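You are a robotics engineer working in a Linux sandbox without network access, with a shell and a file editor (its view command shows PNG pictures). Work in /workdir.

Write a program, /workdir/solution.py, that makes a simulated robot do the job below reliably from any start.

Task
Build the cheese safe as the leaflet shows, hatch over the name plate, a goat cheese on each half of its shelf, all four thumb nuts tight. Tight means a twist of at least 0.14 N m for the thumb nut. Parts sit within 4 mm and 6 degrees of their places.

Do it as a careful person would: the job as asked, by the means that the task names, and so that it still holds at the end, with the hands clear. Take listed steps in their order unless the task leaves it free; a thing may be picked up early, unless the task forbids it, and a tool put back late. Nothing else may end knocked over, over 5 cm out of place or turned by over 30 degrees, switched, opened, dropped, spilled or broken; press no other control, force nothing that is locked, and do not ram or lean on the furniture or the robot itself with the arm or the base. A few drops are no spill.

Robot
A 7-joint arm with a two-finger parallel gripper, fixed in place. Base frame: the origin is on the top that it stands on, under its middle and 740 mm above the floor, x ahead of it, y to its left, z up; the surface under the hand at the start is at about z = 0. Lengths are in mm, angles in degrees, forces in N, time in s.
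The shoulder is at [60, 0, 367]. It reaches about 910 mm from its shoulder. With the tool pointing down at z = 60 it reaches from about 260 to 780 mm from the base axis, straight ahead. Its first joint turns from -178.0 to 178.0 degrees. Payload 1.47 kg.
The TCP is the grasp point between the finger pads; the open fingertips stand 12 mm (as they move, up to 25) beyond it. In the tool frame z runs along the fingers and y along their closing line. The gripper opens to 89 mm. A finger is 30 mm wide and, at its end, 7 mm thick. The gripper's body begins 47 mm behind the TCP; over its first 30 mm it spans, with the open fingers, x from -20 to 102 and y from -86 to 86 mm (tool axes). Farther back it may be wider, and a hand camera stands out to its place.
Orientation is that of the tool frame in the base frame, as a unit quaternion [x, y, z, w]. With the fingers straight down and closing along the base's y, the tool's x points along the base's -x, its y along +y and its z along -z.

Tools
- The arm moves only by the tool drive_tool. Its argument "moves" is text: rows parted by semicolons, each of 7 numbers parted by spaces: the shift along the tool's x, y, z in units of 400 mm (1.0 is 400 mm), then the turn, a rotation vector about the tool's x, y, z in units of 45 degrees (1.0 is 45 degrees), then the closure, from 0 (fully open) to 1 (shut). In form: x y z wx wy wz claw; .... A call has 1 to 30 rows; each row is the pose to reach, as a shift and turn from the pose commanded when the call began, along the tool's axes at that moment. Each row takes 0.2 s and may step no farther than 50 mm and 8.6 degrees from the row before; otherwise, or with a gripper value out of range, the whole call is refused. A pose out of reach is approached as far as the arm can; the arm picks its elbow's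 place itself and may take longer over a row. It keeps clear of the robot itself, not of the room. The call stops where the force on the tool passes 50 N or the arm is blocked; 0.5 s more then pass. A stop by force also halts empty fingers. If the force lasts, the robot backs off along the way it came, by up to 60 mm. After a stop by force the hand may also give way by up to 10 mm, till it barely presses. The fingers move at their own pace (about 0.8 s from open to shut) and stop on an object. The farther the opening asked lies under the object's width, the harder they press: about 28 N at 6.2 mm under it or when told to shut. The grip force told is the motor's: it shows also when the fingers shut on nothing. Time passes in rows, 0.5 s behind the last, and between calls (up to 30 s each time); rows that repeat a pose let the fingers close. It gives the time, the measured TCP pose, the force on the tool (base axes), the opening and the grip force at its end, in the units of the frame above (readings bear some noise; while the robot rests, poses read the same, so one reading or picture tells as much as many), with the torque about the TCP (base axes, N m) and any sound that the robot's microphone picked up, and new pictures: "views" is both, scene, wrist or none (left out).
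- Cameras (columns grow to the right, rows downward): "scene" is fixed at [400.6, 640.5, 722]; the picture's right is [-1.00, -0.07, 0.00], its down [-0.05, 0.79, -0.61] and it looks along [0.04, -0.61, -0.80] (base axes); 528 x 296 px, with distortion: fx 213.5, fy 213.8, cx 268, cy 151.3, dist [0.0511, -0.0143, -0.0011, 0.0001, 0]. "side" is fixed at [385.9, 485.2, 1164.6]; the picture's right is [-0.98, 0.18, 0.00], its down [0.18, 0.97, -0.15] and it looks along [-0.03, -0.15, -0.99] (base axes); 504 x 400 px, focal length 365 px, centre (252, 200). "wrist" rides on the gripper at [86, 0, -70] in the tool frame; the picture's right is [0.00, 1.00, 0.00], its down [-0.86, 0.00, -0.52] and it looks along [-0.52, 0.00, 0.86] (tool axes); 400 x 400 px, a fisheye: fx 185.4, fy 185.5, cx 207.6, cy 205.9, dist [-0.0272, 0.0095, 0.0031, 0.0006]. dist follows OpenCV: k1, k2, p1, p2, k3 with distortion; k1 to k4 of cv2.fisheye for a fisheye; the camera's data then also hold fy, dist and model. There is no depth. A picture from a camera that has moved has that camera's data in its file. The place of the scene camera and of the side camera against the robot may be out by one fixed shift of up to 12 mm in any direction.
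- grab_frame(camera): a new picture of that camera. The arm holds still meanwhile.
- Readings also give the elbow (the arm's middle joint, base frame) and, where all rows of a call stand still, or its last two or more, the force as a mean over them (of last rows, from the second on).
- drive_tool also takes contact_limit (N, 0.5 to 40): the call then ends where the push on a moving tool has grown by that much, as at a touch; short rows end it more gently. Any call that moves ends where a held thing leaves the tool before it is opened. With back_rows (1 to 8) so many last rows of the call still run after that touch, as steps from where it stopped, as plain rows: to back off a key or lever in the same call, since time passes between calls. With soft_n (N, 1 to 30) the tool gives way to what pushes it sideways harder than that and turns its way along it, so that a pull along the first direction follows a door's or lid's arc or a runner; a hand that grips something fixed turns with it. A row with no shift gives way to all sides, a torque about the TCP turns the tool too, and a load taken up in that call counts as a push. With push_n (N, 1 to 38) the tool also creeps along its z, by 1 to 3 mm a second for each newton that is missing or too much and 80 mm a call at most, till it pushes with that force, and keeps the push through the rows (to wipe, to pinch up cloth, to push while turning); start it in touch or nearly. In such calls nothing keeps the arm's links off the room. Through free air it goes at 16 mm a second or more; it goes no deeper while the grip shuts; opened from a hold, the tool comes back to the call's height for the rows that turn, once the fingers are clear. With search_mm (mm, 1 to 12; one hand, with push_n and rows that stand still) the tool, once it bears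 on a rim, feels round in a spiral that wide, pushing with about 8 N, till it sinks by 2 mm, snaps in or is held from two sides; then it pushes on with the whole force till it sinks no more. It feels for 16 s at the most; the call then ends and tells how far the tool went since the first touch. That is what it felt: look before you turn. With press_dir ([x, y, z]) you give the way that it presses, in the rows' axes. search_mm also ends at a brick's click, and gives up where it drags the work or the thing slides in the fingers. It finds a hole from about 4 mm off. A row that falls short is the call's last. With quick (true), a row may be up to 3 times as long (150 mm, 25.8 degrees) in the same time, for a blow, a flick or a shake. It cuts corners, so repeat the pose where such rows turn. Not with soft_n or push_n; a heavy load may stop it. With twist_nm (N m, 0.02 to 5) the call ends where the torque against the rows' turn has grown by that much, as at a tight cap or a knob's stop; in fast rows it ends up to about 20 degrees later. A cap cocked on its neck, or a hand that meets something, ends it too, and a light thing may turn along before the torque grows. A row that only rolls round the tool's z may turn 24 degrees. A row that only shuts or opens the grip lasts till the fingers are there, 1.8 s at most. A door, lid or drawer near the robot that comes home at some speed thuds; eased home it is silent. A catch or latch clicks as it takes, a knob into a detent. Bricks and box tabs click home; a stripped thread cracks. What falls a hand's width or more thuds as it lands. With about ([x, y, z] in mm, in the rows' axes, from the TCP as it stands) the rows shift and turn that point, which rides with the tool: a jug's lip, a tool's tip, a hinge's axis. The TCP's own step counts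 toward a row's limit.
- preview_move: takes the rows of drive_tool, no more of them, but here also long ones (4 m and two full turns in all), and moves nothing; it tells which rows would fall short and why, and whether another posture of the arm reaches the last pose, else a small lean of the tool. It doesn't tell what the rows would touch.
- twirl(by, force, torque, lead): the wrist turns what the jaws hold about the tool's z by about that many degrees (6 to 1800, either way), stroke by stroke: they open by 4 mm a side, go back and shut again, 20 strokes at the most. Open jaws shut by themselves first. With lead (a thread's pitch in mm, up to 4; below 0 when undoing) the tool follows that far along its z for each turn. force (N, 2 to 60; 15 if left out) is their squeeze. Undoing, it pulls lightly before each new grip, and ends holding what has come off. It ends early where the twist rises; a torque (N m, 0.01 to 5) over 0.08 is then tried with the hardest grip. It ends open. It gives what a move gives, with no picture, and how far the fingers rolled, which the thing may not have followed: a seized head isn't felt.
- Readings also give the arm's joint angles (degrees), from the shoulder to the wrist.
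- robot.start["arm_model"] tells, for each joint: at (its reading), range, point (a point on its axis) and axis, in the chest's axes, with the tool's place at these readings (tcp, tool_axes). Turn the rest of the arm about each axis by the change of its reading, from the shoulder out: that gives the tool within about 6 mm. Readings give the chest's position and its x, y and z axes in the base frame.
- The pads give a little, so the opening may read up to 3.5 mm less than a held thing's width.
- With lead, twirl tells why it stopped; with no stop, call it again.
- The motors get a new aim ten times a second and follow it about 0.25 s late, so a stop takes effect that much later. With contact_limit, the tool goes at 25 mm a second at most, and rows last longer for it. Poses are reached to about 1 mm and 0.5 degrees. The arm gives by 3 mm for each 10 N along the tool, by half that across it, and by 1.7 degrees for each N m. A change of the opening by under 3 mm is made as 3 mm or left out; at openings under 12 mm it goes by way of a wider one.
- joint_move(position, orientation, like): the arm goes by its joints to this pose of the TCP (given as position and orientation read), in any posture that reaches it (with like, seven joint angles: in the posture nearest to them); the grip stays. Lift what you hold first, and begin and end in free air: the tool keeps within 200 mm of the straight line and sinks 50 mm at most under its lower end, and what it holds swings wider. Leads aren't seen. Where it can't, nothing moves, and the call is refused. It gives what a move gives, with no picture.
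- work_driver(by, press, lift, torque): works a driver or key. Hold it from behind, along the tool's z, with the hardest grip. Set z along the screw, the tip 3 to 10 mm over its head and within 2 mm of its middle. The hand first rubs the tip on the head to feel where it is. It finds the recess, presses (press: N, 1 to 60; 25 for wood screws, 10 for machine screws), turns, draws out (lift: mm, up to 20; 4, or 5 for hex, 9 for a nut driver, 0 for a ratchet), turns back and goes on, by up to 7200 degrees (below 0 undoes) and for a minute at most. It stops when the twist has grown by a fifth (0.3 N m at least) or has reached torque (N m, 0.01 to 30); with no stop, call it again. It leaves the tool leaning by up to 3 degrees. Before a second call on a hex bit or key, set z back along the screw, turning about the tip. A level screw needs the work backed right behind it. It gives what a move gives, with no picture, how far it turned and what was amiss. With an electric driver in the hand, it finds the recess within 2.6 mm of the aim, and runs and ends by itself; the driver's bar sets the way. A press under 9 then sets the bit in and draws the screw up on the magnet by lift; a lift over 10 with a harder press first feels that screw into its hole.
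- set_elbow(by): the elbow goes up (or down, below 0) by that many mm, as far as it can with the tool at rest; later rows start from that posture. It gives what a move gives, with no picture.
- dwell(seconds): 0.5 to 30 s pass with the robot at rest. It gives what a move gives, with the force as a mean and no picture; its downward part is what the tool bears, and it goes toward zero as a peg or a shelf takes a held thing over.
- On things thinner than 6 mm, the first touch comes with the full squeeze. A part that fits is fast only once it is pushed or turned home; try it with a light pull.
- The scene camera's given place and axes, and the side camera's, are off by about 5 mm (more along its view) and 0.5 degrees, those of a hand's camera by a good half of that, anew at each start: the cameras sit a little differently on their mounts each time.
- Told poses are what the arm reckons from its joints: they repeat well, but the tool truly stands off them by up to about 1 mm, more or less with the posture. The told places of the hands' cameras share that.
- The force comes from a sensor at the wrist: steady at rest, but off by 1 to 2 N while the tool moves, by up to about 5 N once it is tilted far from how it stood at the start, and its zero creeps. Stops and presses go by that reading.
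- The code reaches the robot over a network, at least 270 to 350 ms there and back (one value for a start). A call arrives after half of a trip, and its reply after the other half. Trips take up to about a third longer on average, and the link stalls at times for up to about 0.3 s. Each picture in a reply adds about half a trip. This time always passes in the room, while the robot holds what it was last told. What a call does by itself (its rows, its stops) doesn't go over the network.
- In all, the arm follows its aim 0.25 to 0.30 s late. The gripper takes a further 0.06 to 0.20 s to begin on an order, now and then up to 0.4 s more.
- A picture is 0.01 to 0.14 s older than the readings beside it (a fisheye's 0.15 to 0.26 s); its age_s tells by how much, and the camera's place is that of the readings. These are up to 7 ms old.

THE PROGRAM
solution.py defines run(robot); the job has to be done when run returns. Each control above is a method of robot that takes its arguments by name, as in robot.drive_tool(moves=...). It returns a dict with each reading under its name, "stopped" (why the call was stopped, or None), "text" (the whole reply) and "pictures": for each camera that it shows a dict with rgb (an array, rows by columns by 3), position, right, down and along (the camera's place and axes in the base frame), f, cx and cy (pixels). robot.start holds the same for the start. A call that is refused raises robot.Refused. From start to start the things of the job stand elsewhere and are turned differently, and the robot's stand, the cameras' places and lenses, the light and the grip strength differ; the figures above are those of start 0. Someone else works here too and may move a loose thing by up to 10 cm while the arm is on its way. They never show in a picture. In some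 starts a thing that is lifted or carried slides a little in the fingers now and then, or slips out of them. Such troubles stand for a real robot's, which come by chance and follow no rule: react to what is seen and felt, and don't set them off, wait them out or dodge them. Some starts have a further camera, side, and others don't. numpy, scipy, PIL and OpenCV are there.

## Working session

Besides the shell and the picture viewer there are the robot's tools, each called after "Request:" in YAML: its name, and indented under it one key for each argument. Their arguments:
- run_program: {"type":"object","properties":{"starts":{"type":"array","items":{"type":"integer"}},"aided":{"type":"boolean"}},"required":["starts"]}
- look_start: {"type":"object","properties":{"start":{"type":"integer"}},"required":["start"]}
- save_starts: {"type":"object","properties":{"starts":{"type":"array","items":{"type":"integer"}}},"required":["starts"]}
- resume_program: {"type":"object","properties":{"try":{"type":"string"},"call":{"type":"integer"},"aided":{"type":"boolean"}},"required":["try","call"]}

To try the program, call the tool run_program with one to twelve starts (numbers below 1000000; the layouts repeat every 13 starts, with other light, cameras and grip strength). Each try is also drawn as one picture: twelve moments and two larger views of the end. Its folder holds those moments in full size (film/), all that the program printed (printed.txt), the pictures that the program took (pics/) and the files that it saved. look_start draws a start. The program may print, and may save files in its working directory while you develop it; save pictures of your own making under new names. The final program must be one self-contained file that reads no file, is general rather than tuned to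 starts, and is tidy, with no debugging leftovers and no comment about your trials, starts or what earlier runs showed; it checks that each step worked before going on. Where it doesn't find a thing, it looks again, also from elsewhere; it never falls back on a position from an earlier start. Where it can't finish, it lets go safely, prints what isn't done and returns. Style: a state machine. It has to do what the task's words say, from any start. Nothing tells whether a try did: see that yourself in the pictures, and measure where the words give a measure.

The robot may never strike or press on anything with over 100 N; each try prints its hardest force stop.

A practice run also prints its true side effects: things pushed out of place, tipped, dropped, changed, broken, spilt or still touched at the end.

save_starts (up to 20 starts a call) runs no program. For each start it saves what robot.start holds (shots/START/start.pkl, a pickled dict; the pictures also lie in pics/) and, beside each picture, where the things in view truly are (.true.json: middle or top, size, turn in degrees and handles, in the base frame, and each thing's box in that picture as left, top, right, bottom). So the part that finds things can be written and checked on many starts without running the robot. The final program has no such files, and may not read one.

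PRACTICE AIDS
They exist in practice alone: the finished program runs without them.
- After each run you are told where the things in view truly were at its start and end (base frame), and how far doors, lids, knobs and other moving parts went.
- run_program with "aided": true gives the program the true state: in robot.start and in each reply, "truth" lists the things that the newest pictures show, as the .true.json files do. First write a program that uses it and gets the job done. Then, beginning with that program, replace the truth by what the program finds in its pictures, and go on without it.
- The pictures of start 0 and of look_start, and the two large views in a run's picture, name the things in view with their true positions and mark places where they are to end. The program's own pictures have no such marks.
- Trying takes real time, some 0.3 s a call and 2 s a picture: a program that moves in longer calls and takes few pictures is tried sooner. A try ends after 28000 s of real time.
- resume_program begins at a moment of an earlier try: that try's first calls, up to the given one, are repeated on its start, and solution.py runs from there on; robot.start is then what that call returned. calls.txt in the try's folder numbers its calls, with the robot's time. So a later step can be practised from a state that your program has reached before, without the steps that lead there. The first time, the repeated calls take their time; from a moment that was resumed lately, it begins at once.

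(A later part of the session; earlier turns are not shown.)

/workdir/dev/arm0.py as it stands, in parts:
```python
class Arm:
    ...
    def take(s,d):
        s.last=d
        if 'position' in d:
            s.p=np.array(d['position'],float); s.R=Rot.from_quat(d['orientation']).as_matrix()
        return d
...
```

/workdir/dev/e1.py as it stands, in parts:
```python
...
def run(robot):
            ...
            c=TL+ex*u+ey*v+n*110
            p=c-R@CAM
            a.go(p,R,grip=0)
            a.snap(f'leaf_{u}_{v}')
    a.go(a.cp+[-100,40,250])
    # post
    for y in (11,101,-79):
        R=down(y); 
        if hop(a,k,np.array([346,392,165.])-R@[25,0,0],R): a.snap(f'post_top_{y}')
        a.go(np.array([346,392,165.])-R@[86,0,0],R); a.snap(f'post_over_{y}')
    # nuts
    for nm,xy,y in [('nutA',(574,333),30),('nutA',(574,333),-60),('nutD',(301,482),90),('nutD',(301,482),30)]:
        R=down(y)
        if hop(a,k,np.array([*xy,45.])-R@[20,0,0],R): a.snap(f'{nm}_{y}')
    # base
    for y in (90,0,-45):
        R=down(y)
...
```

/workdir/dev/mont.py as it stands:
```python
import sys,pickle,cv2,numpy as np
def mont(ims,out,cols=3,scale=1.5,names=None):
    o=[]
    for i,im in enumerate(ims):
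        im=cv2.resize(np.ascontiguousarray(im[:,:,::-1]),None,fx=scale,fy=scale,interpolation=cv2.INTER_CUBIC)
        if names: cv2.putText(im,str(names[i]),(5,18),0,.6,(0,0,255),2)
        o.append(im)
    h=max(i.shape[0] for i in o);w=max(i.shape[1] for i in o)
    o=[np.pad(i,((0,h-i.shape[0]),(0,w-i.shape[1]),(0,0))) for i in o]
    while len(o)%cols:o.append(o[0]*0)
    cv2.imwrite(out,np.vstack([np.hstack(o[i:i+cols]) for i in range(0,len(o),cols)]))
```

View /workdir/v/a.png

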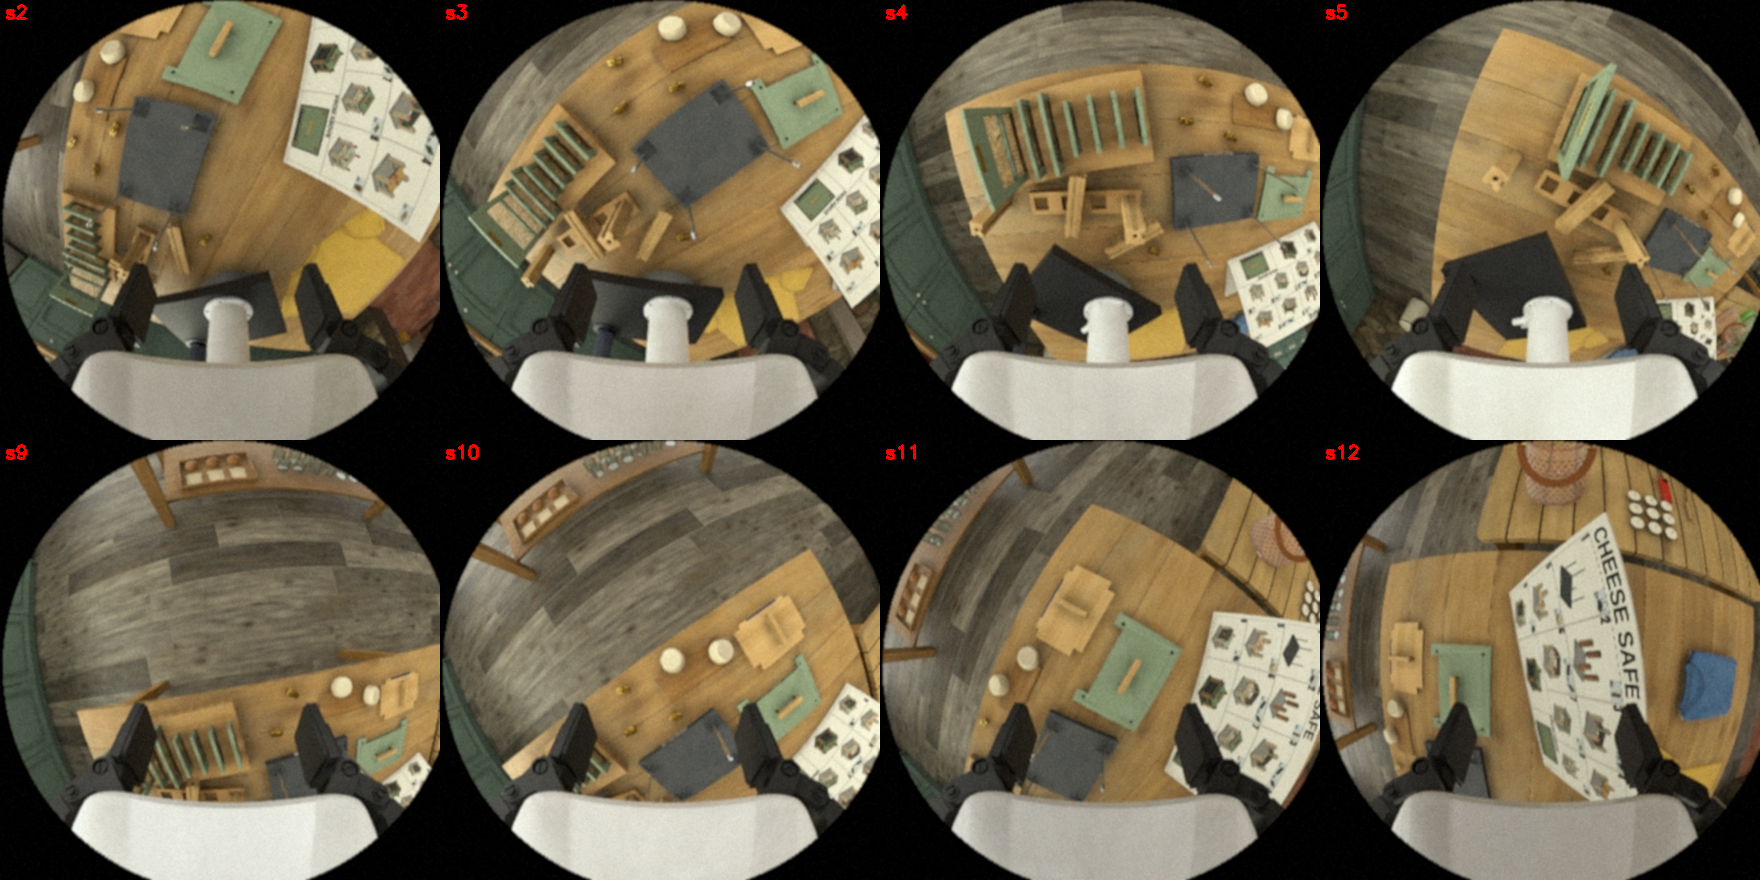

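```bash
mkdir -p /workdir/src; cd /workdir; cat > src/a_head.py <<'EOF'
"""Builds the cheese safe of the leaflet.

A state machine (class Builder) works through the leaflet's steps. Parts are found and measured by fitting edge
models to pictures of the wrist camera, moves are planned against those models, and joints are made by touch.
Lengths are in mm, angles in degrees, forces in N; a pose is a 4 x 4 matrix.
"""
import itertools
import math

import cv2
import numpy as np
from scipy import ndimage
from scipy.spatial.transform import Rotation

X, Y, Z = np.eye(3)


# ---------------------------------------------------------------- poses

def unit(v):
    v = np.asarray(v, float)
    return v / np.maximum(np.linalg.norm(v, axis=-1, keepdims=True), 1e-12)


def pose(rot=None, at=(0, 0, 0)):
    T = np.eye(4)
    if rot is not None:
        T[:3, :3] = rot
    T[:3, 3] = at
    return T


def shift(x=0.0, y=0.0, z=0.0):
    return pose(None, (x, y, z))


def turn(axis, degrees):
    return pose(Rotation.from_rotvec(np.asarray(axis, float) * math.radians(degrees)).as_matrix())


def flat(x, y, yaw, z=0.0):
    return shift(x, y, z) @ turn(Z, yaw)


def inverse(T):
    return pose(T[:3, :3].T, -T[:3, :3].T @ T[:3, 3])


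def apply(T, points):
    return np.asarray(points, float) @ T[:3, :3].T + T[:3, 3]


def twist(v):
    """The pose for a shift v[:3] and a rotation vector v[3:] in radians."""
    return pose(Rotation.from_rotvec(v[3:]).as_matrix(), v[:3])


def untwist(T):
    return np.r_[T[:3, 3], Rotation.from_matrix(T[:3, :3]).as_rotvec()]


def apart(A, B):
    """Distance and angle between two poses."""
    v = untwist(inverse(A) @ B)
    return np.linalg.norm(v[:3]), math.degrees(np.linalg.norm(v[3:]))


def blend(A, B, share):
    return A @ twist(untwist(inverse(A) @ B) * share)


def bearing(v):
    return math.degrees(math.atan2(v[1], v[0]))


def angle(a, b):
    return math.degrees(math.acos(np.clip(unit(a) @ unit(b), -1, 1)))


def wrap(degrees, period=360.0):
    return (degrees + period / 2) % period - period / 2


def levelled(T):
    """The pose turned about its origin, the short way, until its z axis points straight up."""
    axis = np.cross(T[:3, 2], Z)
    return pose(turn(unit(axis), angle(T[:3, 2], Z))[:3, :3] @ T[:3, :3], T[:3, 3])


def downward(at, yaw, lean=0.0):
    """A tool pose with the fingers down, the camera on the side `yaw`, the fingertips swung to that side by `lean`."""
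    return flat(at[0], at[1], yaw, at[2]) @ turn(X, 180) @ turn(Y, lean)


EOF
cat > src/b_shape.py <<'EOF'
# ---------------------------------------------------------------- models of the things

class Shape:
    """Solids (boxes and cylinders along z) with points on the edges that a picture shows of them."""

    def __init__(self, name, step):
        self.name, self.step = name, step
        self.boxes = np.zeros((0, 2, 3))
        self.cylinders = np.zeros((0, 5))
        self.points, self.tangents = np.zeros((0, 3)), np.zeros((0, 3))
        self.limbs, self.spans, self.ids = np.zeros(0), np.zeros(0), np.zeros(0, int)

    def box(self, x0, x1, y0, y1, z0, z1):
        self.boxes = np.concatenate([self.boxes, np.sort([[[x0, y0, z0], [x1, y1, z1]]], axis=1)])

    def cylinder(self, x, y, radius, z0, z1):
        self.cylinders = np.vstack([self.cylinders, [x, y, radius, z0, z1]])

    def _add(self, points, tangents, span, limb=0.0):
        n = len(points)
        self.ids = np.r_[self.ids, np.full(n, self.ids.max(initial=-1) + 1)]
        self.points = np.vstack([self.points, points])
        self.tangents = np.vstack([self.tangents, np.broadcast_to(tangents, (n, 3))])
        self.limbs, self.spans = np.r_[self.limbs, np.full(n, limb)], np.r_[self.spans, np.full(n, span)]

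    def line(self, a, b, step=None, limb=0.0):
        a, b = np.array(a, float), np.array(b, float)
        length = np.linalg.norm(b - a)
        n = max(1, int(length / (step or self.step) + 0.37))
        self._add(a + np.outer((np.arange(n) + 0.5) / n, b - a), unit(b - a), length / n, limb)

    def loop(self, corners, z, step=None):
        for a, b in zip(corners, corners[1:] + corners[:1]):
            self.line((*a, z), (*b, z), step)

    def prism(self, corners, z0, z1, step=None):
        self.loop(corners, z0, step)
        self.loop(corners, z1, step)
        for corner in corners:
            self.line((*corner, z0), (*corner, z1), step)

    def ring(self, x, y, radius, z, n):
        a = np.arange(n) * 2 * np.pi / n
        self._add(np.c_[x + radius * np.cos(a), y + radius * np.sin(a), np.full(n, z)],
                  np.c_[-np.sin(a), np.cos(a), np.zeros(n)], 2 * np.pi * radius / n)

    def sides(self, x, y, radius, z0, z1, step=None):
        """The two outlines of a cylinder, which move with the point of view."""
        for side in (1, -1):
            self.line((x, y, z0), (x, y, z1), step, side * radius)

    def edges(self, eye):
        """The edge points as seen from `eye`."""
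        if not self.limbs.any():
            return self.points
        across = unit(np.cross(self.tangents, eye - self.points))
        return self.points + across * self.limbs[:, None]

    def hides(self, eye, points, slack=0.25):
        """Which of the points have a solid between them and `eye`."""
        ray = points - eye
        ray = np.where(np.abs(ray) < 1e-9, 1e-9, ray)
        end = (1 - 0.6 / np.linalg.norm(ray, axis=1))[:, None]
        hidden = np.zeros(len(points), bool)
        if len(self.boxes):
            t0 = (self.boxes[:, 0] + slack - eye) / ray[:, None]
            t1 = (self.boxes[:, 1] - slack - eye) / ray[:, None]
            enter, leave = np.minimum(t0, t1).max(2), np.maximum(t0, t1).min(2)
            hidden |= ((enter < leave) & (enter < end) & (leave > 0)).any(1)
        if len(self.cylinders):
            c = self.cylinders
            offset = eye[:2] - c[:, :2]
            a, b = (ray[:, :2] ** 2).sum(1)[:, None], ray[:, :2] @ offset.T
            gap = b * b - a * ((offset ** 2).sum(1) - (c[:, 2] - slack) ** 2)
            root = np.sqrt(np.maximum(gap, 0))
            t0, t1 = (c[:, 3] + slack - eye[2]) / ray[:, 2:], (c[:, 4] - slack - eye[2]) / ray[:, 2:]
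            enter = np.maximum((-b - root) / a, np.minimum(t0, t1))
            leave = np.minimum((-b + root) / a, np.maximum(t0, t1))
            hidden |= ((gap > 0) & (enter < leave) & (enter < end) & (leave > 0)).any(1)
        return hidden

    def distance(self, points):
        """Signed distance from the points to the solids."""
        best = np.full(points.shape[:-1], 1e4)
        beyond = [np.abs(points - (lo + hi) / 2) - (hi - lo) / 2 for lo, hi in self.boxes]
        beyond += [np.stack([np.hypot(points[..., 0] - x, points[..., 1] - y) - r,
                             np.abs(points[..., 2] - (z0 + z1) / 2) - (z1 - z0) / 2], -1)
                   for x, y, r, z0, z1 in self.cylinders]
        for d in beyond:
            best = np.minimum(best, np.linalg.norm(np.maximum(d, 0), axis=-1) + np.minimum(d.max(-1), 0))
        return best

    def bounds(self):
        c = self.cylinders
        lows = np.vstack([self.boxes[:, 0], np.c_[c[:, :2] - c[:, 2:3], c[:, 3]]])
        highs = np.vstack([self.boxes[:, 1], np.c_[c[:, :2] + c[:, 2:3], c[:, 4]]])
        return lows.min(0), highs.max(0)


def rectangle(x0, x1, y0, y1):
    return [(x0, y0), (x1, y0), (x1, y1), (x0, y1)]


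EOF
cat > src/d_vision.py <<'EOF'
# ---------------------------------------------------------------- pictures

CAMERA = pose(np.array([[0, 1, 0], [-0.8566, 0, -0.516], [-0.516, 0, 0.8566]]).T, (86.4, 0, -70))


class View:
    """A picture of the wrist camera. `mount` is shared by all views: the camera's true pose against its told one."""

    def __init__(self, picture, opening, mount):
        self.told = pose(Rotation.from_matrix(np.array([picture[k] for k in ('right', 'down', 'along')]).T).as_matrix(),
                         picture['position'])
        self.focal = np.array([picture['f'], picture.get('fy', picture['f'])])
        self.centre = np.array([picture['cx'], picture['cy']])
        self.lens = np.array(picture['dist'], float)
        self.mount, self.opening = mount, opening
        self.tool = self.told @ inverse(CAMERA)
        rgb = picture['rgb'].astype(np.float32)
        h, w = rgb.shape[:2]
        white = np.median(rgb[int(0.87 * h):int(0.95 * h), int(0.4 * w):int(0.6 * w)].reshape(-1, 3), axis=0)
        self.rgb = rgb * (white.mean() / np.maximum(white, 1)).astype(np.float32)
        self.usable = self._usable(h, w)
        grey = self.rgb.mean(2)
        grain = np.abs(grey - cv2.GaussianBlur(grey, (0, 0), 1.2))[self.usable]
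        self.grain = max(0.5, 1.5 * float(np.median(grain)))

    @property
    def pose(self):
        return self.told @ self.mount

    @property
    def eye(self):
        return self.pose[:3, 3]

    def _usable(self, h, w):
        """Where the picture shows the room: inside the lens's circle and not the hand."""
        mask = np.zeros((h, w), np.uint8)
        cv2.circle(mask, (int(round(self.centre[0])), int(round(self.centre[1]))), int(1.09 * self.focal[0]), 1, -1)
        for solid in hand_outline(self.opening):
            hull = cv2.convexHull(self.project(apply(self.tool, solid)).astype(np.float32))
            cv2.fillConvexPoly(mask, np.round(hull * 8).astype(np.int32), 0, shift=3)
        return cv2.erode(mask, np.ones((5, 5), np.uint8), borderValue=0).astype(bool)

    def _stretch(self, theta):
        t = theta * theta
        return 1 + t * (self.lens[0] + t * (self.lens[1] + t * (self.lens[2] + t * self.lens[3])))

    def pixels(self, local):
        """Pixels of points given in the camera's frame."""
        r = np.hypot(local[..., 0], local[..., 1]) + 1e-9
        theta = np.minimum(np.arctan2(r, local[..., 2]), 1.6)
        return local[..., :2] * (theta * self._stretch(theta) / r)[..., None] * self.focal + self.centre

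    def project(self, points):
        return self.pixels(apply(inverse(self.pose), points))

    def rays(self, pixels):
        xy = (np.asarray(pixels, float) - self.centre) / self.focal
        r = np.linalg.norm(xy, axis=-1, keepdims=True) + 1e-9
        theta = r
        for _ in range(6):
            theta = r / self._stretch(theta)
        return np.concatenate([xy / r * np.sin(theta), np.cos(theta)], -1) @ self.pose[:3, :3].T

    def on_level(self, pixels, z):
        rays = self.rays(pixels)
        return self.eye + rays * ((z - self.eye[2]) / np.minimum(rays[..., 2:], -1e-3))

    def shows(self, pixels):
        h, w = self.usable.shape
        return self.usable[np.clip(np.round(pixels[..., 1]), 0, h - 1).astype(int),
                           np.clip(np.round(pixels[..., 0]), 0, w - 1).astype(int)]

    def sample(self, pixels, image=None):
        """Values of the picture (or of an image made from it) at the pixels."""
        image = self.rgb if image is None else image
        grid = np.asarray(pixels, np.float32).reshape(-1, 2)
        n, width = len(grid), 1024
        grid = np.pad(grid, ((0, -n % width if n else width), (0, 0))).reshape(-1, width, 2)
        values = cv2.remap(image, grid, None, cv2.INTER_LINEAR, borderMode=cv2.BORDER_REPLICATE)
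        return values.reshape((-1,) + image.shape[2:])[:n].reshape(pixels.shape[:-1] + image.shape[2:])

    def open_to(self, points, things):
        """Which points none of the things hides."""
        seen = np.ones(len(points), bool)
        for thing in things:
            back = inverse(thing.pose)
            eye, local = apply(back, self.eye), apply(back, points)
            ray = local - eye
            along = np.clip(((thing.shape.middle - eye) * ray).sum(1) / (ray * ray).sum(1), 0, 1)
            near = seen & (np.linalg.norm(eye + ray * along[:, None] - thing.shape.middle, axis=1) < thing.shape.radius)
            if near.any():
                seen[near] = ~thing.shape.hides(eye, local[near])
        return seen


def hand_outline(opening):
    """Convex solids, in the tool's frame, that cover what the wrist camera sees of the hand."""
    half, tip = opening / 2, fingertip(opening)
    solids = [list(itertools.product((-20, 27), (-56, 56), (-120, -46)))]
    for side in (1, -1):
        solids.append([(x, side * (half + y), tip - z) for x in (-15, 15.5)
                       for y, z in ((0, 0), (6, 0), (9.5, 8), (15, 14), (15, 44), (0, 44))])
        solids.append([(x, side * y, z) for x in (-14, 14.5)
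                       for y, z in ((half + 17, tip - 38), (half - 1, tip - 42), (half / 2 - 2, -50),
                                    (54 + 0.4 * opening, -38 - 0.25 * opening), (50, -75))])
    return [np.array(solid, float) for solid in solids]


def fingertip(opening):
    """How far the fingertips stand beyond the TCP at this opening."""
    return np.interp(opening, (0, 15, 30, 48, 70, 89), (25, 24.8, 23.8, 21.6, 17.3, 12))


class Thing:
    def __init__(self, shape, T):
        self.shape, self.pose = shape, T

    @property
    def middle(self):
        return apply(self.pose, self.shape.middle)


class Match:
    """The edges of a thing's model, each paired with the likeliest edge across it in one view."""

    def __init__(self, thing, view, reach, others=()):
        shape, T = thing.shape, thing.pose
        eye = apply(inverse(T), view.eye)
        local = shape.edges(eye)
        world = apply(T, local)
        pixels = view.project(world)
        index = np.flatnonzero(view.shows(pixels))
        index = index[~shape.hides(eye, local[index])]
        index = index[view.open_to(world[index], [other for other in others if other is not thing])]
        along = view.project(world[index] + shape.tangents[index] @ T[:3, :3].T * 0.1) - pixels[index]
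        span = np.linalg.norm(along, axis=1) * 10 * shape.spans[index]
        keep = span > 0.8
        index, along, span = index[keep], unit(along[keep]), span[keep]
        self.view, self.index, self.local, self.pixels = view, index, local[index], pixels[index]
        self.normal = along[:, ::-1] * (1, -1)
        self.count = len(index)
        if not self.count:
            self.offset = self.weight = self.strength = self.share = np.zeros(0)
            return
        steps = np.arange(-math.ceil(2 * reach) - 3, math.ceil(2 * reach) + 4) * 0.5
        spread = np.clip(span / 2, 0.6, 2.5)[:, None] * np.linspace(-1, 1, 5)
        strip = view.sample(self.pixels[:, None, None] + self.normal[:, None, None] * steps[:, None, None]
                            + along[:, None, None] * spread[:, None, :, None]).mean(2)
        slope = np.linalg.norm(strip[:, 3:] - strip[:, :-3], axis=2) / 1.5
        level = (strip[:, 3:] + strip[:, :-3]).mean(2) / 2
        steps = steps[:-3] + 0.75
        before, middle, after, steps = slope[:, :-2], slope[:, 1:-1], slope[:, 2:], steps[1:-1]
        strength = middle / (0.7 * view.grain + 0.016 * level[:, 1:-1])
        peaks = (middle >= before) & (middle > after) & view.shows(self.pixels[:, None] + self.normal[:, None] * steps[:, None])
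        merit = peaks * np.sqrt(np.minimum(strength, 12)) * (strength > 1) * np.exp(-0.5 * (steps / (0.6 * reach)) ** 2)
        best = np.arange(self.count), merit.argmax(1)
        bend = np.minimum(before[best] - 2 * middle[best] + after[best], -1e-6)
        self.offset = steps[best[1]] + np.clip(0.25 * (before[best] - after[best]) / bend, -0.25, 0.25)
        self.strength = np.where(merit[best] > 0, strength[best], 0)
        gap = self.pixels[None] - self.pixels[:, None]
        across = np.abs((gap * self.normal[:, None]).sum(2))
        crowded = ((np.abs((gap * along[:, None]).sum(2)) < np.maximum(span, 2)[None] * 0.6)
                   & (np.abs(along @ along.T) > 0.9) & (shape.ids[index][None] != shape.ids[index][:, None]))
        doubt = (crowded * across * np.exp(-0.5 * (across / 1.6) ** 2)).max(1)
        self.share = np.minimum(span, 5) / 5
        self.weight = self.share * (self.strength > 0) / (0.2 ** 2 + (0.9 / np.maximum(self.strength, 1)) ** 2 + doubt ** 2)

    def agreement(self, tolerance=0.8):
        """Summed over the visible edges: how well a clear edge of the picture lies on each."""
        return float((self.share * np.clip(self.strength / 2 - 0.5, 0, 1) * np.exp(-0.5 * (self.offset / tolerance) ** 2)).sum())

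    def rates(self, T):
        """Errors in pixels, and how they change with a twist of the thing and with one of the camera."""
        to_camera = inverse(self.view.pose) @ T
        point = apply(to_camera, self.local)
        pixels = self.view.pixels(point)
        rate = np.stack([((self.view.pixels(point + 0.01 * axis) - pixels) * self.normal).sum(1) * 100 for axis in np.eye(3)], 1)
        own = rate @ to_camera[:3, :3]
        error = self.offset - ((pixels - self.pixels) * self.normal).sum(1)
        return error, np.c_[own, np.cross(self.local, own)], -np.c_[rate, np.cross(point, rate)]


def stiffness(T, shifts, turns, axes=None):
    """Information matrix for a twist of the pose T, from its play along and about `axes` (the room's, if left out)."""
    R = T[:3, :3] if axes is None else axes[:3, :3].T @ T[:3, :3]
    info = np.zeros((6, 6))
    info[:3, :3] = R.T @ np.diag(1 / np.square(shifts)) @ R
    info[3:, 3:] = R.T @ np.diag(1 / np.square(np.radians(turns))) @ R
    return info


ON_TABLE = ((30, 30, 0.4), (0.1, 0.1, 20))
FREE = ((30, 30, 30), (20, 20, 20))


def fit(thing, views, others=(), reaches=(4, 3, 2, 1.5), play=ON_TABLE, axes=None):
    """Moves the thing's pose onto its edges in the views. Returns the share of its visible edges that are borne out."""
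    prior, info = thing.pose, stiffness(thing.pose, *play, axes)
    for reach in reaches:
        matches = [m for m in (Match(thing, view, reach, others) for view in views) if m.count]
        for scale in (0.6, 0.4, 0.3):
            A, b = info.copy(), -info @ untwist(inverse(prior) @ thing.pose)
            for match in matches:
                error, rate, _ = match.rates(thing.pose)
                weight = match.weight / (1 + (error / (scale * reach)) ** 2) ** 2
                A += rate.T @ (rate * weight[:, None])
                b += rate.T @ (weight * error)
            thing.pose = thing.pose @ twist(np.linalg.solve(A, b))
    return support(thing, views, others)


def support(thing, views, others=(), tolerance=0.8):
    matches = [Match(thing, view, 1.5 * tolerance + 0.3, others) for view in views]
    return sum(m.agreement(tolerance) for m in matches) / (sum(m.share.sum() for m in matches) + 4)


EOF
cat > dev/shapes0.py <<'EOF'
D=dict(bx=114,by=86,bz=20,sock=16,sockz=14,rx=90,ry=62,rodr=2.5,tipr=3,tipz=170,rodz=184,
 ph=15,gw=4.5,gd=10,pz=145,bore=3.5,sink=5.5,sinkz=2,
 Rx=109,Ry=81,Rz=8,ear=80,notch=56,hole=4,hx=35,hy=6,hz=44,hz0=32,
 Sx=94,Sy=66,Sf=56,Sz=8,Snx=74,Sny=46,dx=5,dy=40,dy0=-40,dz=34,
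 n1=8,n2=10,nz=12,nh=30,cr=25,ct=21,cz=30,cb=5,
 L=79,l=51,t=4,H=66,HH=174)
def done(s):
    lo,hi=s.bounds(); s.middle=(lo+hi)/2; s.radius=np.linalg.norm(hi-lo)/2; return s
def mk(name,D):
    g=type('D',(),D)
    if name=='base':
        s=Shape('base',6); s.box(-g.bx,g.bx,-g.by,g.by,0,g.sockz)
        s.box(-g.rx+g.sock,g.rx-g.sock,-g.by,g.by,0,g.bz); s.box(-g.bx,g.bx,-g.ry+g.sock,g.ry-g.sock,0,g.bz)
        s.prism(rectangle(-g.bx,g.bx,-g.by,g.by),0,g.bz)
        for a in(1,-1):
            s.box(a*g.bx,a*(g.rx+g.sock),-g.by,g.by,0,g.bz); s.box(-g.bx,g.bx,a*g.by,a*(g.ry+g.sock),0,g.bz)
            for b in(1,-1):
                x,y=a*g.rx,b*g.ry
                s.loop(rectangle(x-g.sock,x+g.sock,y-g.sock,y+g.sock),g.bz)
                s.loop(rectangle(x-g.sock,x+g.sock,y-g.sock,y+g.sock),g.sockz)
                s.cylinder(x,y,g.rodr,g.sockz,g.rodz); s.sides(x,y,g.rodr,40,160,12); s.sides(x,y,g.tipr,172,182,3);s.ring(x,y,g.tipr,g.rodz,8)
    if name=='post':
        s=Shape('post',4);h,w,d=g.ph,g.gw,g.gd
        s.box(-h,d,-h,d,0,g.pz)
        for x0,x1,y0,y1 in((-h,h,-h,-w),(-h,-w,-h,h),(w,h,w,h)): s.box(x0,x1,y0,y1,0,g.pz)
        c=[(-h,-h),(h,-h),(h,-w),(d,-w),(d,w),(h,w),(h,h),(w,h),(w,d),(-w,d),(-w,h),(-h,h)]
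        s.loop(c,0);s.loop(c,g.pz)
        for p in c:s.line((*p,0),(*p,g.pz),10)
        s.ring(0,0,g.sink,g.pz,12);s.ring(0,0,g.bore,g.pz-g.sinkz,12)
    if name=='roof':
        s=Shape('roof',6); s.box(-g.Rx,g.Rx,-g.notch,g.Ry,0,g.Rz)
        for a in(1,-1):
            s.box(a*g.ear,a*g.Rx,-g.Ry,g.Ry,0,g.Rz)
            for b in(1,-1): s.ring(a*90,b*62,g.hole,g.Rz,10)
        s.prism([(-g.Rx,-g.Ry),(-g.ear,-g.Ry),(-g.ear,-g.notch),(g.ear,-g.notch),(g.ear,-g.Ry),(g.Rx,-g.Ry),(g.Rx,g.Ry),(-g.Rx,g.Ry)],0,g.Rz)
        s.box(-g.hx,g.hx,-g.hy,g.hy,g.hz0,g.hz); s.prism(rectangle(-g.hx,g.hx,-g.hy,g.hy),g.hz0,g.hz)
    if name=='shelf':
        s=Shape('shelf',6); s.box(-g.Sx,g.Sx,-g.Sny,g.Sny,0,g.Sz); s.box(-g.Snx,g.Snx,-g.Sf,g.Sy,0,g.Sz)
        s.prism([(-g.Snx,-g.Sf),(g.Snx,-g.Sf),(g.Snx,-g.Sny),(g.Sx,-g.Sny),(g.Sx,g.Sny),(g.Snx,g.Sny),(g.Snx,g.Sy),(-g.Snx,g.Sy),(-g.Snx,g.Sny),(-g.Sx,g.Sny),(-g.Sx,-g.Sny),(-g.Snx,-g.Sny)],0,g.Sz)
        s.box(-g.dx,g.dx,g.dy0,g.dy,0,g.dz); s.prism(rectangle(-g.dx,g.dx,g.dy0,g.dy),g.Sz,g.dz)
    if name=='nut':
        s=Shape('nut',3); s.cylinder(0,0,g.n1,0,g.nz+1); s.cylinder(0,0,g.n2,g.nz,g.nh)
        s.sides(0,0,g.n1,0,g.nz);s.sides(0,0,g.n2,g.nz,g.nh); s.ring(0,0,g.n1,0,16);s.ring(0,0,g.n2,g.nz,16);s.ring(0,0,g.n2,g.nh,16)
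    if name in('long','short','hatch'):
        s=Shape(name,5);L=g.l if name=='short' else g.L;H=g.HH if name=='hatch' else g.H
        s.box(-L,L,-g.t,g.t,0,H);s.loop(rectangle(-L,L,-g.t,g.t),H)
        for p in rectangle(-L,L,-g.t,g.t): s.line((*p,20),(*p,H))
    return done(s)
EOF
cat > dev/viz.py <<'EOF'
def overlay(view,things,scale=3,crop=None,match=True,others=None):
    im=cv2.resize(np.clip(view.rgb,0,255).astype(np.uint8),None,fx=scale,fy=scale,interpolation=cv2.INTER_CUBIC)
    pts=[]
    for t in things:
        m=Match(t,view,1.5,others if others is not None else things)
        for p,s in zip(m.pixels,m.strength):
            cv2.circle(im,tuple(np.round(((p+.5)*scale-.5)*16).astype(int).tolist()),12,(255,0,0) if s>0 else (0,0,255),-1,cv2.LINE_AA,4)
        pts+=list(m.pixels)
    if crop=='auto' and pts:
        pts=np.array(pts);lo=np.maximum(pts.min(0)-12,0).astype(int);hi=(pts.max(0)+12).astype(int);crop=(lo[0],hi[0],lo[1],hi[1])
    if crop and crop!='auto': im=im[int(crop[2]*scale):int(crop[3]*scale),int(crop[0]*scale):int(crop[1]*scale)]
    return im
EOF
cat > dev/dims.py <<'EOF'
import sys,pickle; sys.path.insert(0,'dev')
from mont import mont
for f in ['src/a_head.py','src/b_shape.py','src/d_vision.py','dev/shapes0.py','dev/viz.py']: exec(open(f).read())
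np.set_printoptions(precision=2,suppress=True,linewidth=150)
L=pickle.load(open('runs/004_start0/log.pkl','rb'))
mount=np.eye(4)
V={l['name']:View(l['cam'],l['opening'],mount) for l in L}
if __name__=='__main__':
    print(np.mean([(inverse(pose(Rotation.from_quat(Rotation.from_matrix(l['R']).as_quat()).as_matrix(),l['p']))@V[l['name']].told) for l in L],0).round(4).tolist())
    base=Thing(mk('base',D),flat(360,185,180))
    vs=[V[n] for n in V if n.startswith(('base','rod'))]
    print(fit(base,vs,reaches=(6,4,3,2)),base.pose)
    v=V['rod_0'];im=overlay(v,[base],2); im[~cv2.resize(v.usable.astype(np.uint8),None,fx=2,fy=2).astype(bool)]//=2;im[~cv2.resize(v.usable.astype(np.uint8),None,fx=2,fy=2).astype(bool)]+=np.uint8([0,60,0])
    mont([overlay(V['base_90'],[base],2),im],'v/a.png',2,1)
EOF
python3 dev/dims.py
```

```text
[[-0.0003, -0.8555, -0.5178, 86.1117], [1.0, -0.0003, -0.0002, 0.4383], [0.0, -0.5178, 0.8555, -69.8334], [0.0, 0.0, 0.0, 1.0]]
0.8177700119805642 [[ -1.    -0.     0.   359.11]
 [  0.    -1.    -0.   185.18]
 [  0.    -0.     1.     3.15]
 [  0.     0.     0.     1.  ]]
```

View /workdir/v/a.png

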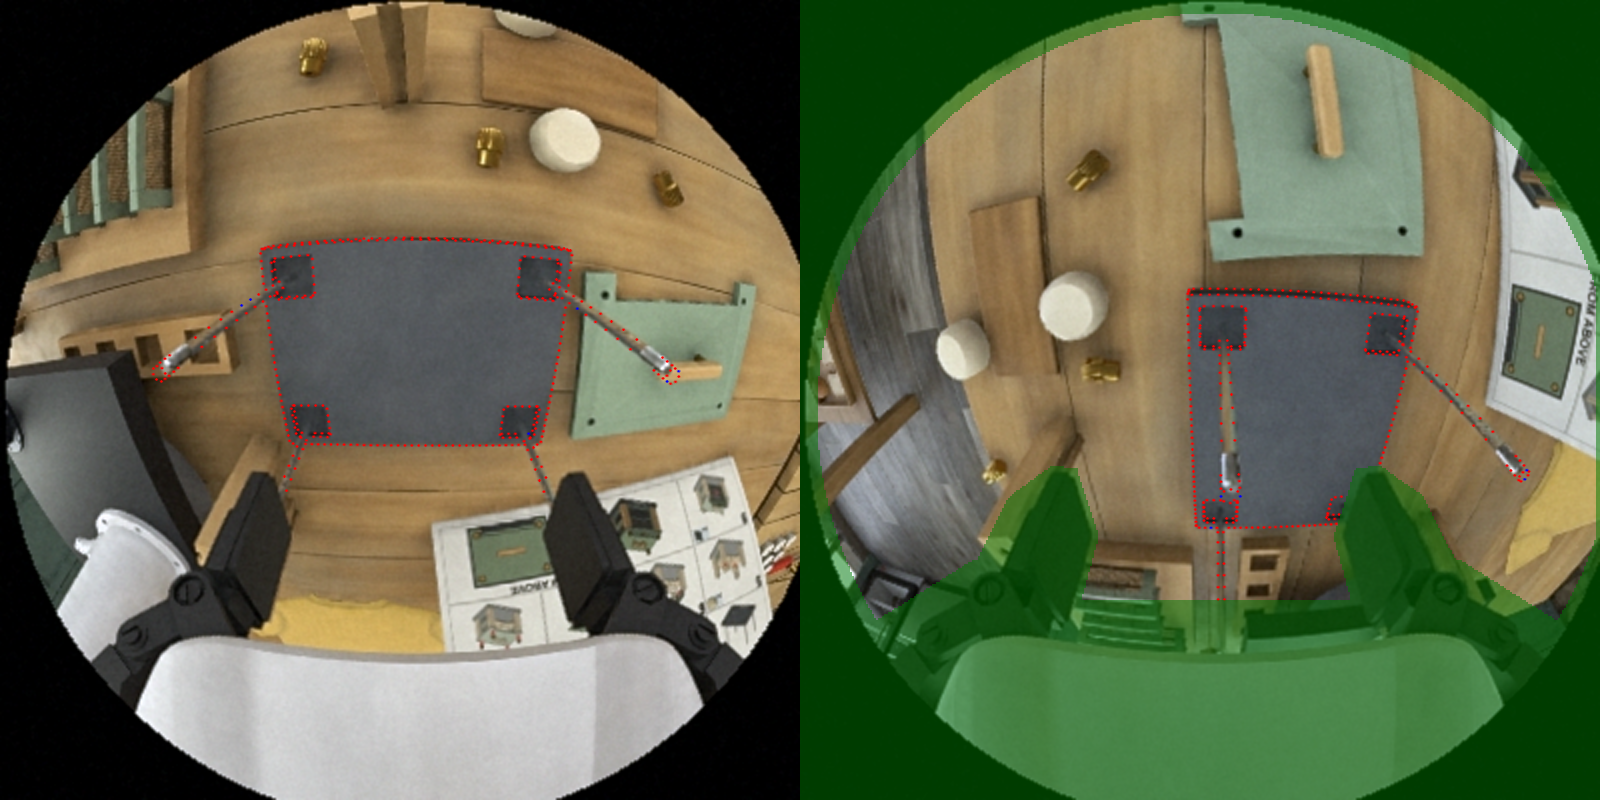

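```bash
cd /workdir; cat > dev/dims2.py <<'EOF'
exec(open('dev/dims.py').read().split("if __name__")[0])
import glob,copy
for f in sorted(glob.glob('runs/00[67]_start*/log.pkl'))[:5]:
    LL=[l for l in pickle.load(open(f,'rb')) if l['name'][0]=='s']
    print(untwist(inverse(CAMERA)@np.mean([(inverse(pose(l['R'],l['p']))@View(l['cam'],88,mount).told) for l in LL],0))*[1,1,1,57.3,57.3,57.3])
def bundle(things,vsets,mount,D,keys,reaches=(4,3,2,2,1.5,1.5),plays=None):
    D0=dict(D);priors=[t.pose for t in things]
    for reach in reaches:
        n=6+6*len(things)+len(keys);A=np.zeros((n,n));b=np.zeros(n)
        A[:6,:6]=np.diag(1/np.r_[[3.]*3,np.radians([.4]*3)]**2); b[:6]=-A[:6,:6]@untwist(mount)
        o=6+6*len(things)
        for j,k in enumerate(keys): A[o+j,o+j]=1/4;b[o+j]=(D0[k]-D[k])/4
        E=[]
        for i,t in enumerate(things):
            t.shape=mk(t.shape.name,D)
            sl=slice(6+6*i,12+6*i);info=stiffness(t.pose,*(plays[i] if plays else ON_TABLE));A[sl,sl]+=info;b[sl]-=info@untwist(inverse(priors[i])@t.pose)
            alt={}
            for k in keys:
                for e in (1e-3,-1e-3):
                    s2=mk(t.shape.name,{**D,k:D[k]+e})
                    if len(s2.points)==len(t.shape.points): alt[k]=(s2,e);break
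            for v in vsets[i]:
                m=Match(t,v,reach,things)
                if not m.count: continue
                err,rt,rc=m.rates(t.pose);J=np.zeros((m.count,n));J[:,:6]=rc;J[:,sl]=rt
                eye=apply(inverse(t.pose),v.eye)
                for j,k in enumerate(keys):
                    if k in alt: J[:,o+j]=(((alt[k][0].edges(eye)[m.index]-m.local)/alt[k][1])*rt[:,:3]).sum(1)
                w=m.weight/(1+(err/(.45*reach))**2)**2
                A+=J.T@(J*w[:,None]);b+=J.T@(w*err);E+=list(err[m.weight>3])
        x=np.linalg.solve(A,b);mount[:]=mount@twist(x[:6])
        for i,t in enumerate(things): t.pose=t.pose@twist(x[6+6*i:12+6*i])
        for j,k in enumerate(keys): D[k]+=x[o+j]
    sd=np.sqrt(np.diag(np.linalg.inv(A)))
    print('mad',np.median(np.abs(E)),'mount',untwist(mount)*[1,1,1,57.3,57.3,57.3],sd[:6]*[1,1,1,57.3,57.3,57.3])
    print(' '.join('%s=%.2f(%.2f)'%(k,D[k],sd[o+j]) for j,k in enumerate(keys)))
    for t in things: t.shape=mk(t.shape.name,D);print(t.shape.name,t.pose[:3,3],'%.2f'%bearing(t.pose[:3,0]),'%.2f'%angle(t.pose[:3,2],Z))
if __name__=='__main__':
    S=lambda *p:[V[n] for n in V if n.startswith(p)]
    D.update(gw=4.7)
    base=Thing(mk('base',D),flat(360,185,180));post=Thing(mk('post',D),flat(346,392,-169));roof=Thing(mk('roof',D),flat(612,185,-174));shelf=Thing(mk('shelf',D),flat(785,423,-23))
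    for t,vs in((base,S('base')),(post,S('post_top')),(roof,S('roof')),(shelf,S('shelf'))): print(fit(t,vs,reaches=(8,6,4,3)))
    tight=((30,30,.05),(.02,.02,20))
    bundle([base],[S('base','rod','post')],mount,D,['bz'],plays=[tight])
    bundle([base,post,roof],[S('base','rod','post','roof'),S('post_top_101','post_over_101','post_top_-79','post_over_-79'),S('roof','rod')],mount,D,
       'bx by bz sock sockz rx ry rodr tipr ph gw gd pz bore sink sinkz Rx Ry Rz ear notch hole hx hy hz hz0'.split(),reaches=(5,4,3,3,2,2,1.5,1.5),plays=[tight]*3)
    mont([overlay(V['post_top_101'],[post],5,'auto'),overlay(V['roof_90'],[roof],3,'auto'),overlay(V['shelf'],[shelf],3,'auto'),overlay(V['rod_90'],[base],6,(185,245,140,260))],'v/a.png',2,1)
    pickle.dump((mount,D),open('dev/cal004.pkl','wb'))
EOF
python3 dev/dims2.py
```

```text
[ 0.12  0.59  0.3  -0.12 -0.01  0.01]
[-0.42  0.19  0.13  0.02  0.    0.01]
[ 0.16  0.52  0.14 -0.12 -0.05  0.05]
[ 0.08  0.4   0.22 -0.04 -0.08 -0.02]
[ 0.59  0.26  0.01 -0.05 -0.07  0.08]
0.8327061340971001
0.6338853117522373
0.7446532334481745
0.8481719157422
mad 0.23112280108039765 mount [-1.16 -0.01  0.13 -0.04  0.3  -0.16] [0.05 0.06 0.07 0.01 0.01 0.01]
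bz=20.42(0.06)
base [359.28 184.91   3.12] -179.93 0.05
mad 0.18876090273258 mount [-1.36  0.3  -0.55 -0.06  0.34 -0.12] [0.02 0.04 0.06 0.01 0.01 0.01]
bx=113.84(0.03) by=85.90(0.02) bz=21.31(0.05) sock=15.72(0.02) sockz=21.10(0.22) rx=89.94(0.02) ry=62.11(0.02) rodr=2.78(0.02) tipr=2.95(0.03) ph=14.89(0.02) gw=4.69(0.05) gd=10.45(0.03) pz=145.32(0.10) bore=3.50(2.00) sink=5.15(0.03) sinkz=2.00(2.00) Rx=109.32(0.03) Ry=80.97(0.04) Rz=8.31(0.10) ear=80.29(0.08) notch=56.96(0.04) hole=3.59(0.04) hx=38.04(0.14) hy=6.48(0.03) hz=40.39(0.14) hz0=29.48(0.24)
base [359.32 184.9    3.13] -179.95 0.06
post [345.14 392.67  -1.06] -169.31 0.24
roof [611.97 185.47   0.93] -173.50 0.40
```

View /workdir/v/a.png

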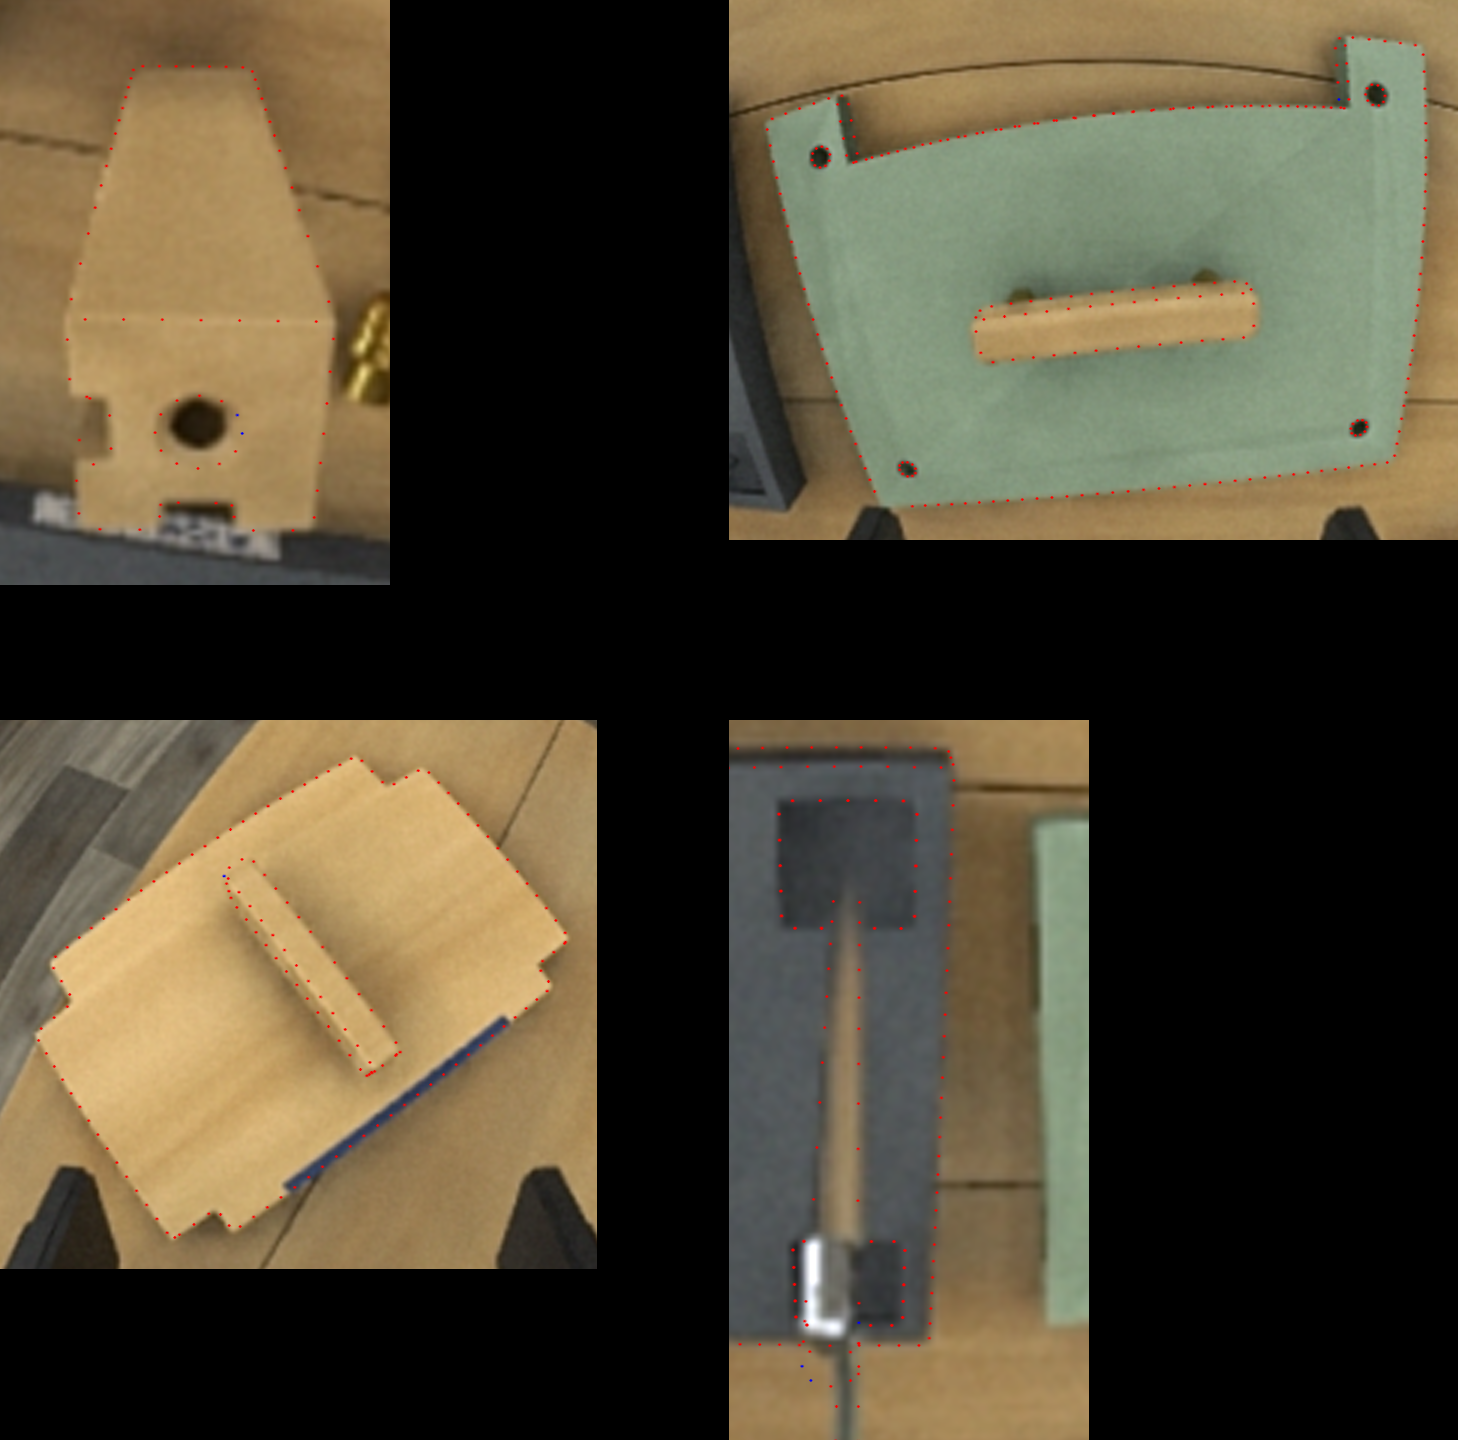

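```bash
cd /workdir; cat > dev/dims3.py <<'EOF'
exec(open('dev/dims2.py').read().split("for f in sorted")[0]); exec('def bundle'+open('dev/dims2.py').read().split("def bundle")[1].split("if __name__")[0])
o=[]
for i in range(20):
    s=pickle.load(open(f'shots/{i}/start.pkl','rb'));m=s['arm_model']
    o.append(untwist(inverse(CAMERA)@inverse(pose(Rotation.from_matrix(np.array(m['tool_axes']).T).as_matrix(),s['position']))@View(s['pictures']['wrist'],88,mount).told)*[1,1,1,57.3,57.3,57.3])
print(np.array(o)[:6],np.mean(o,0),np.std(o,0))
m0,D=pickle.load(open('dev/cal004.pkl','rb'));mount[:]=m0
S=lambda *p:[V[n] for n in V if n.startswith(p)]
D.update(bz=24,sockz=18,Sy=66,Sf=56)
base=Thing(mk('base',D),flat(359.3,184.9,180));post=Thing(mk('post',D),flat(345.1,392.7,-169.3));roof=Thing(mk('roof',D),flat(612,185.5,-173.5))
D.update(Sy=61,Sf=61,Sny=46)
shelf=Thing(mk('shelf',D),flat(785,423,-23))
tight=((30,30,.002),(.001,.001,20))
fit(shelf,S('shelf'),reaches=(8,6,4,3),play=tight)
scr=[Thing(mk(n,D),flat(x,y,-92,6)) for n,x,y in [('short',170,370),('short',130,371),('short',90,372),('short',50,374),('long',10,375),('long',-30,376),('hatch',-70,377)]]
for t in scr: fit(t,S('rack'),scr,play=tight)
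T=[base,post,roof,shelf]+scr
bundle(T,[S('base','rod','post','roof'),S('post_top_101','post_over_101','post_top_-79','post_over_-79'),S('roof','rod'),S('shelf','nutA')]+[S('rack')]*7,mount,D,
       'bx by bz sock sockz rx ry rodr tipr rodz ph gw gd pz sink Rx Ry Rz ear notch hole hx hy hz hz0 Sx Sy Sz Snx Sny dx dy dy0 dz L l t H HH'.split(),reaches=(4,4,3,3,2,2,1.5,1.5),plays=[tight]*4+[((30,30,.002),(1,1,20))]*7)
pickle.dump((mount,D),open('dev/cal004b.pkl','wb'))
def nutpose(c,yaw,z=10): return flat(c[0],c[1],yaw,z)@turn(Y,90)@shift(0,0,-15)
nuts=[];vs=[]
for names in (S('nutA'),S('nutD','rack3')):
    v=names[0];best=None
    c=v.on_level(np.array([193,212.] if not nuts else [206,198.]),10)
    for yaw in range(0,360,15):
        t=Thing(mk('nut',D),nutpose(c,yaw));s=fit(t,names,reaches=(5,4,3,2),play=((10,10,1),(3,3,20)))
        if best is None or s>best[0]:best=(s,t)
    print(best[0]);nuts.append(best[1]);vs.append(names)
bundle(nuts,vs,mount.copy(),D,'n1 n2 nz nh'.split(),plays=[((10,10,1),(3,3,20))]*2)
print([t.middle for t in nuts])
mont([overlay(v,[t],8,'auto') for t,vv in zip(nuts,vs) for v in vv[:2]]+[overlay(V['rack3'],scr,3,(130,280,190,310)),overlay(V['shelf'],[shelf],2,'auto')],'v/a.png',3,1)
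EOF
python3 dev/dims3.py
```

```text
[[-0.64 -0.28 -0.08  0.   -0.01  0.04]
 [-0.33 -0.28 -0.08  0.03  0.04  0.  ]
 [ 0.56 -0.06  0.01 -0.22 -0.   -0.01]
 [-0.27 -0.7  -0.11  0.01 -0.03  0.02]
 [-0.54  0.45  0.4  -0.05 -0.05  0.07]
 [ 0.03 -0.47 -0.24 -0.1   0.09  0.03]] [-0.08 -0.09  0.01 -0.06 -0.02  0.01] [0.54 0.34 0.22 0.06 0.05 0.04]
mad 0.16881737112998962 mount [-1.32 -1.09  2.02 -0.02  0.33 -0.12] [0.02 0.04 0.05 0.01 0.01 0.01]
bx=113.86(0.03) by=85.88(0.02) bz=21.38(0.06) sock=15.72(0.02) sockz=17.33(0.31) rx=90.00(0.02) ry=62.10(0.02) rodr=2.80(0.02) tipr=2.84(0.02) rodz=179.90(0.08) ph=14.90(0.02) gw=4.62(0.04) gd=10.46(0.03) pz=141.33(0.08) sink=5.15(0.03) Rx=109.32(0.03) Ry=81.15(0.04) Rz=6.22(0.08) ear=80.27(0.09) notch=56.97(0.03) hole=3.59(0.04) hx=39.15(0.12) hy=6.58(0.03) hz=37.65(0.12) hz0=27.10(0.23) Sx=94.92(0.08) Sy=62.90(0.12) Sz=3.09(0.14) Snx=75.02(0.11) Sny=50.41(0.09) dx=5.57(0.07) dy=39.48(1.67) dy0=-39.13(0.40) dz=27.91(0.46) L=78.50(0.09) l=50.62(0.04) t=3.85(0.01) H=62.18(0.06) HH=171.40(0.31)
base [359.34 184.89   0.  ] -179.94 0.00
post [345.33 392.13  -0.  ] -169.26 0.00
roof [611.95 185.45   0.  ] -173.50 0.00
shelf [785.79 423.14  -0.  ] -23.23 0.00
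short [171.07 369.49   5.95] -91.57 1.51
short [130.31 370.74   5.99] -91.63 0.69
short [ 89.28 372.06   5.99] -91.52 0.45
short [ 49.75 373.28   6.  ] -91.40 0.33
long [  9.46 374.58   5.99] -91.72 0.44
long [-29.97 375.79   6.  ] -91.73 0.02
hatch [-70.26 376.79   6.  ] -91.68 0.28
0.5936853458051085
0.5801520286640579
mad 0.44058331847197063 mount [ 0.23  0.52  2.01  0.15 -0.27 -0.5 ] [0.59 0.65 0.82 0.24 0.27 0.05]
n1=8.19(0.05) n2=9.49(0.05) nz=11.91(0.08) nh=28.31(0.14)
nut [558.29 351.35   7.91] 60.76 90.62
nut [288.54 500.85   7.85] 27.12 89.84
[array([567.28, 340.42,   7.75]), array([296.92, 489.43,   7.89])]
```

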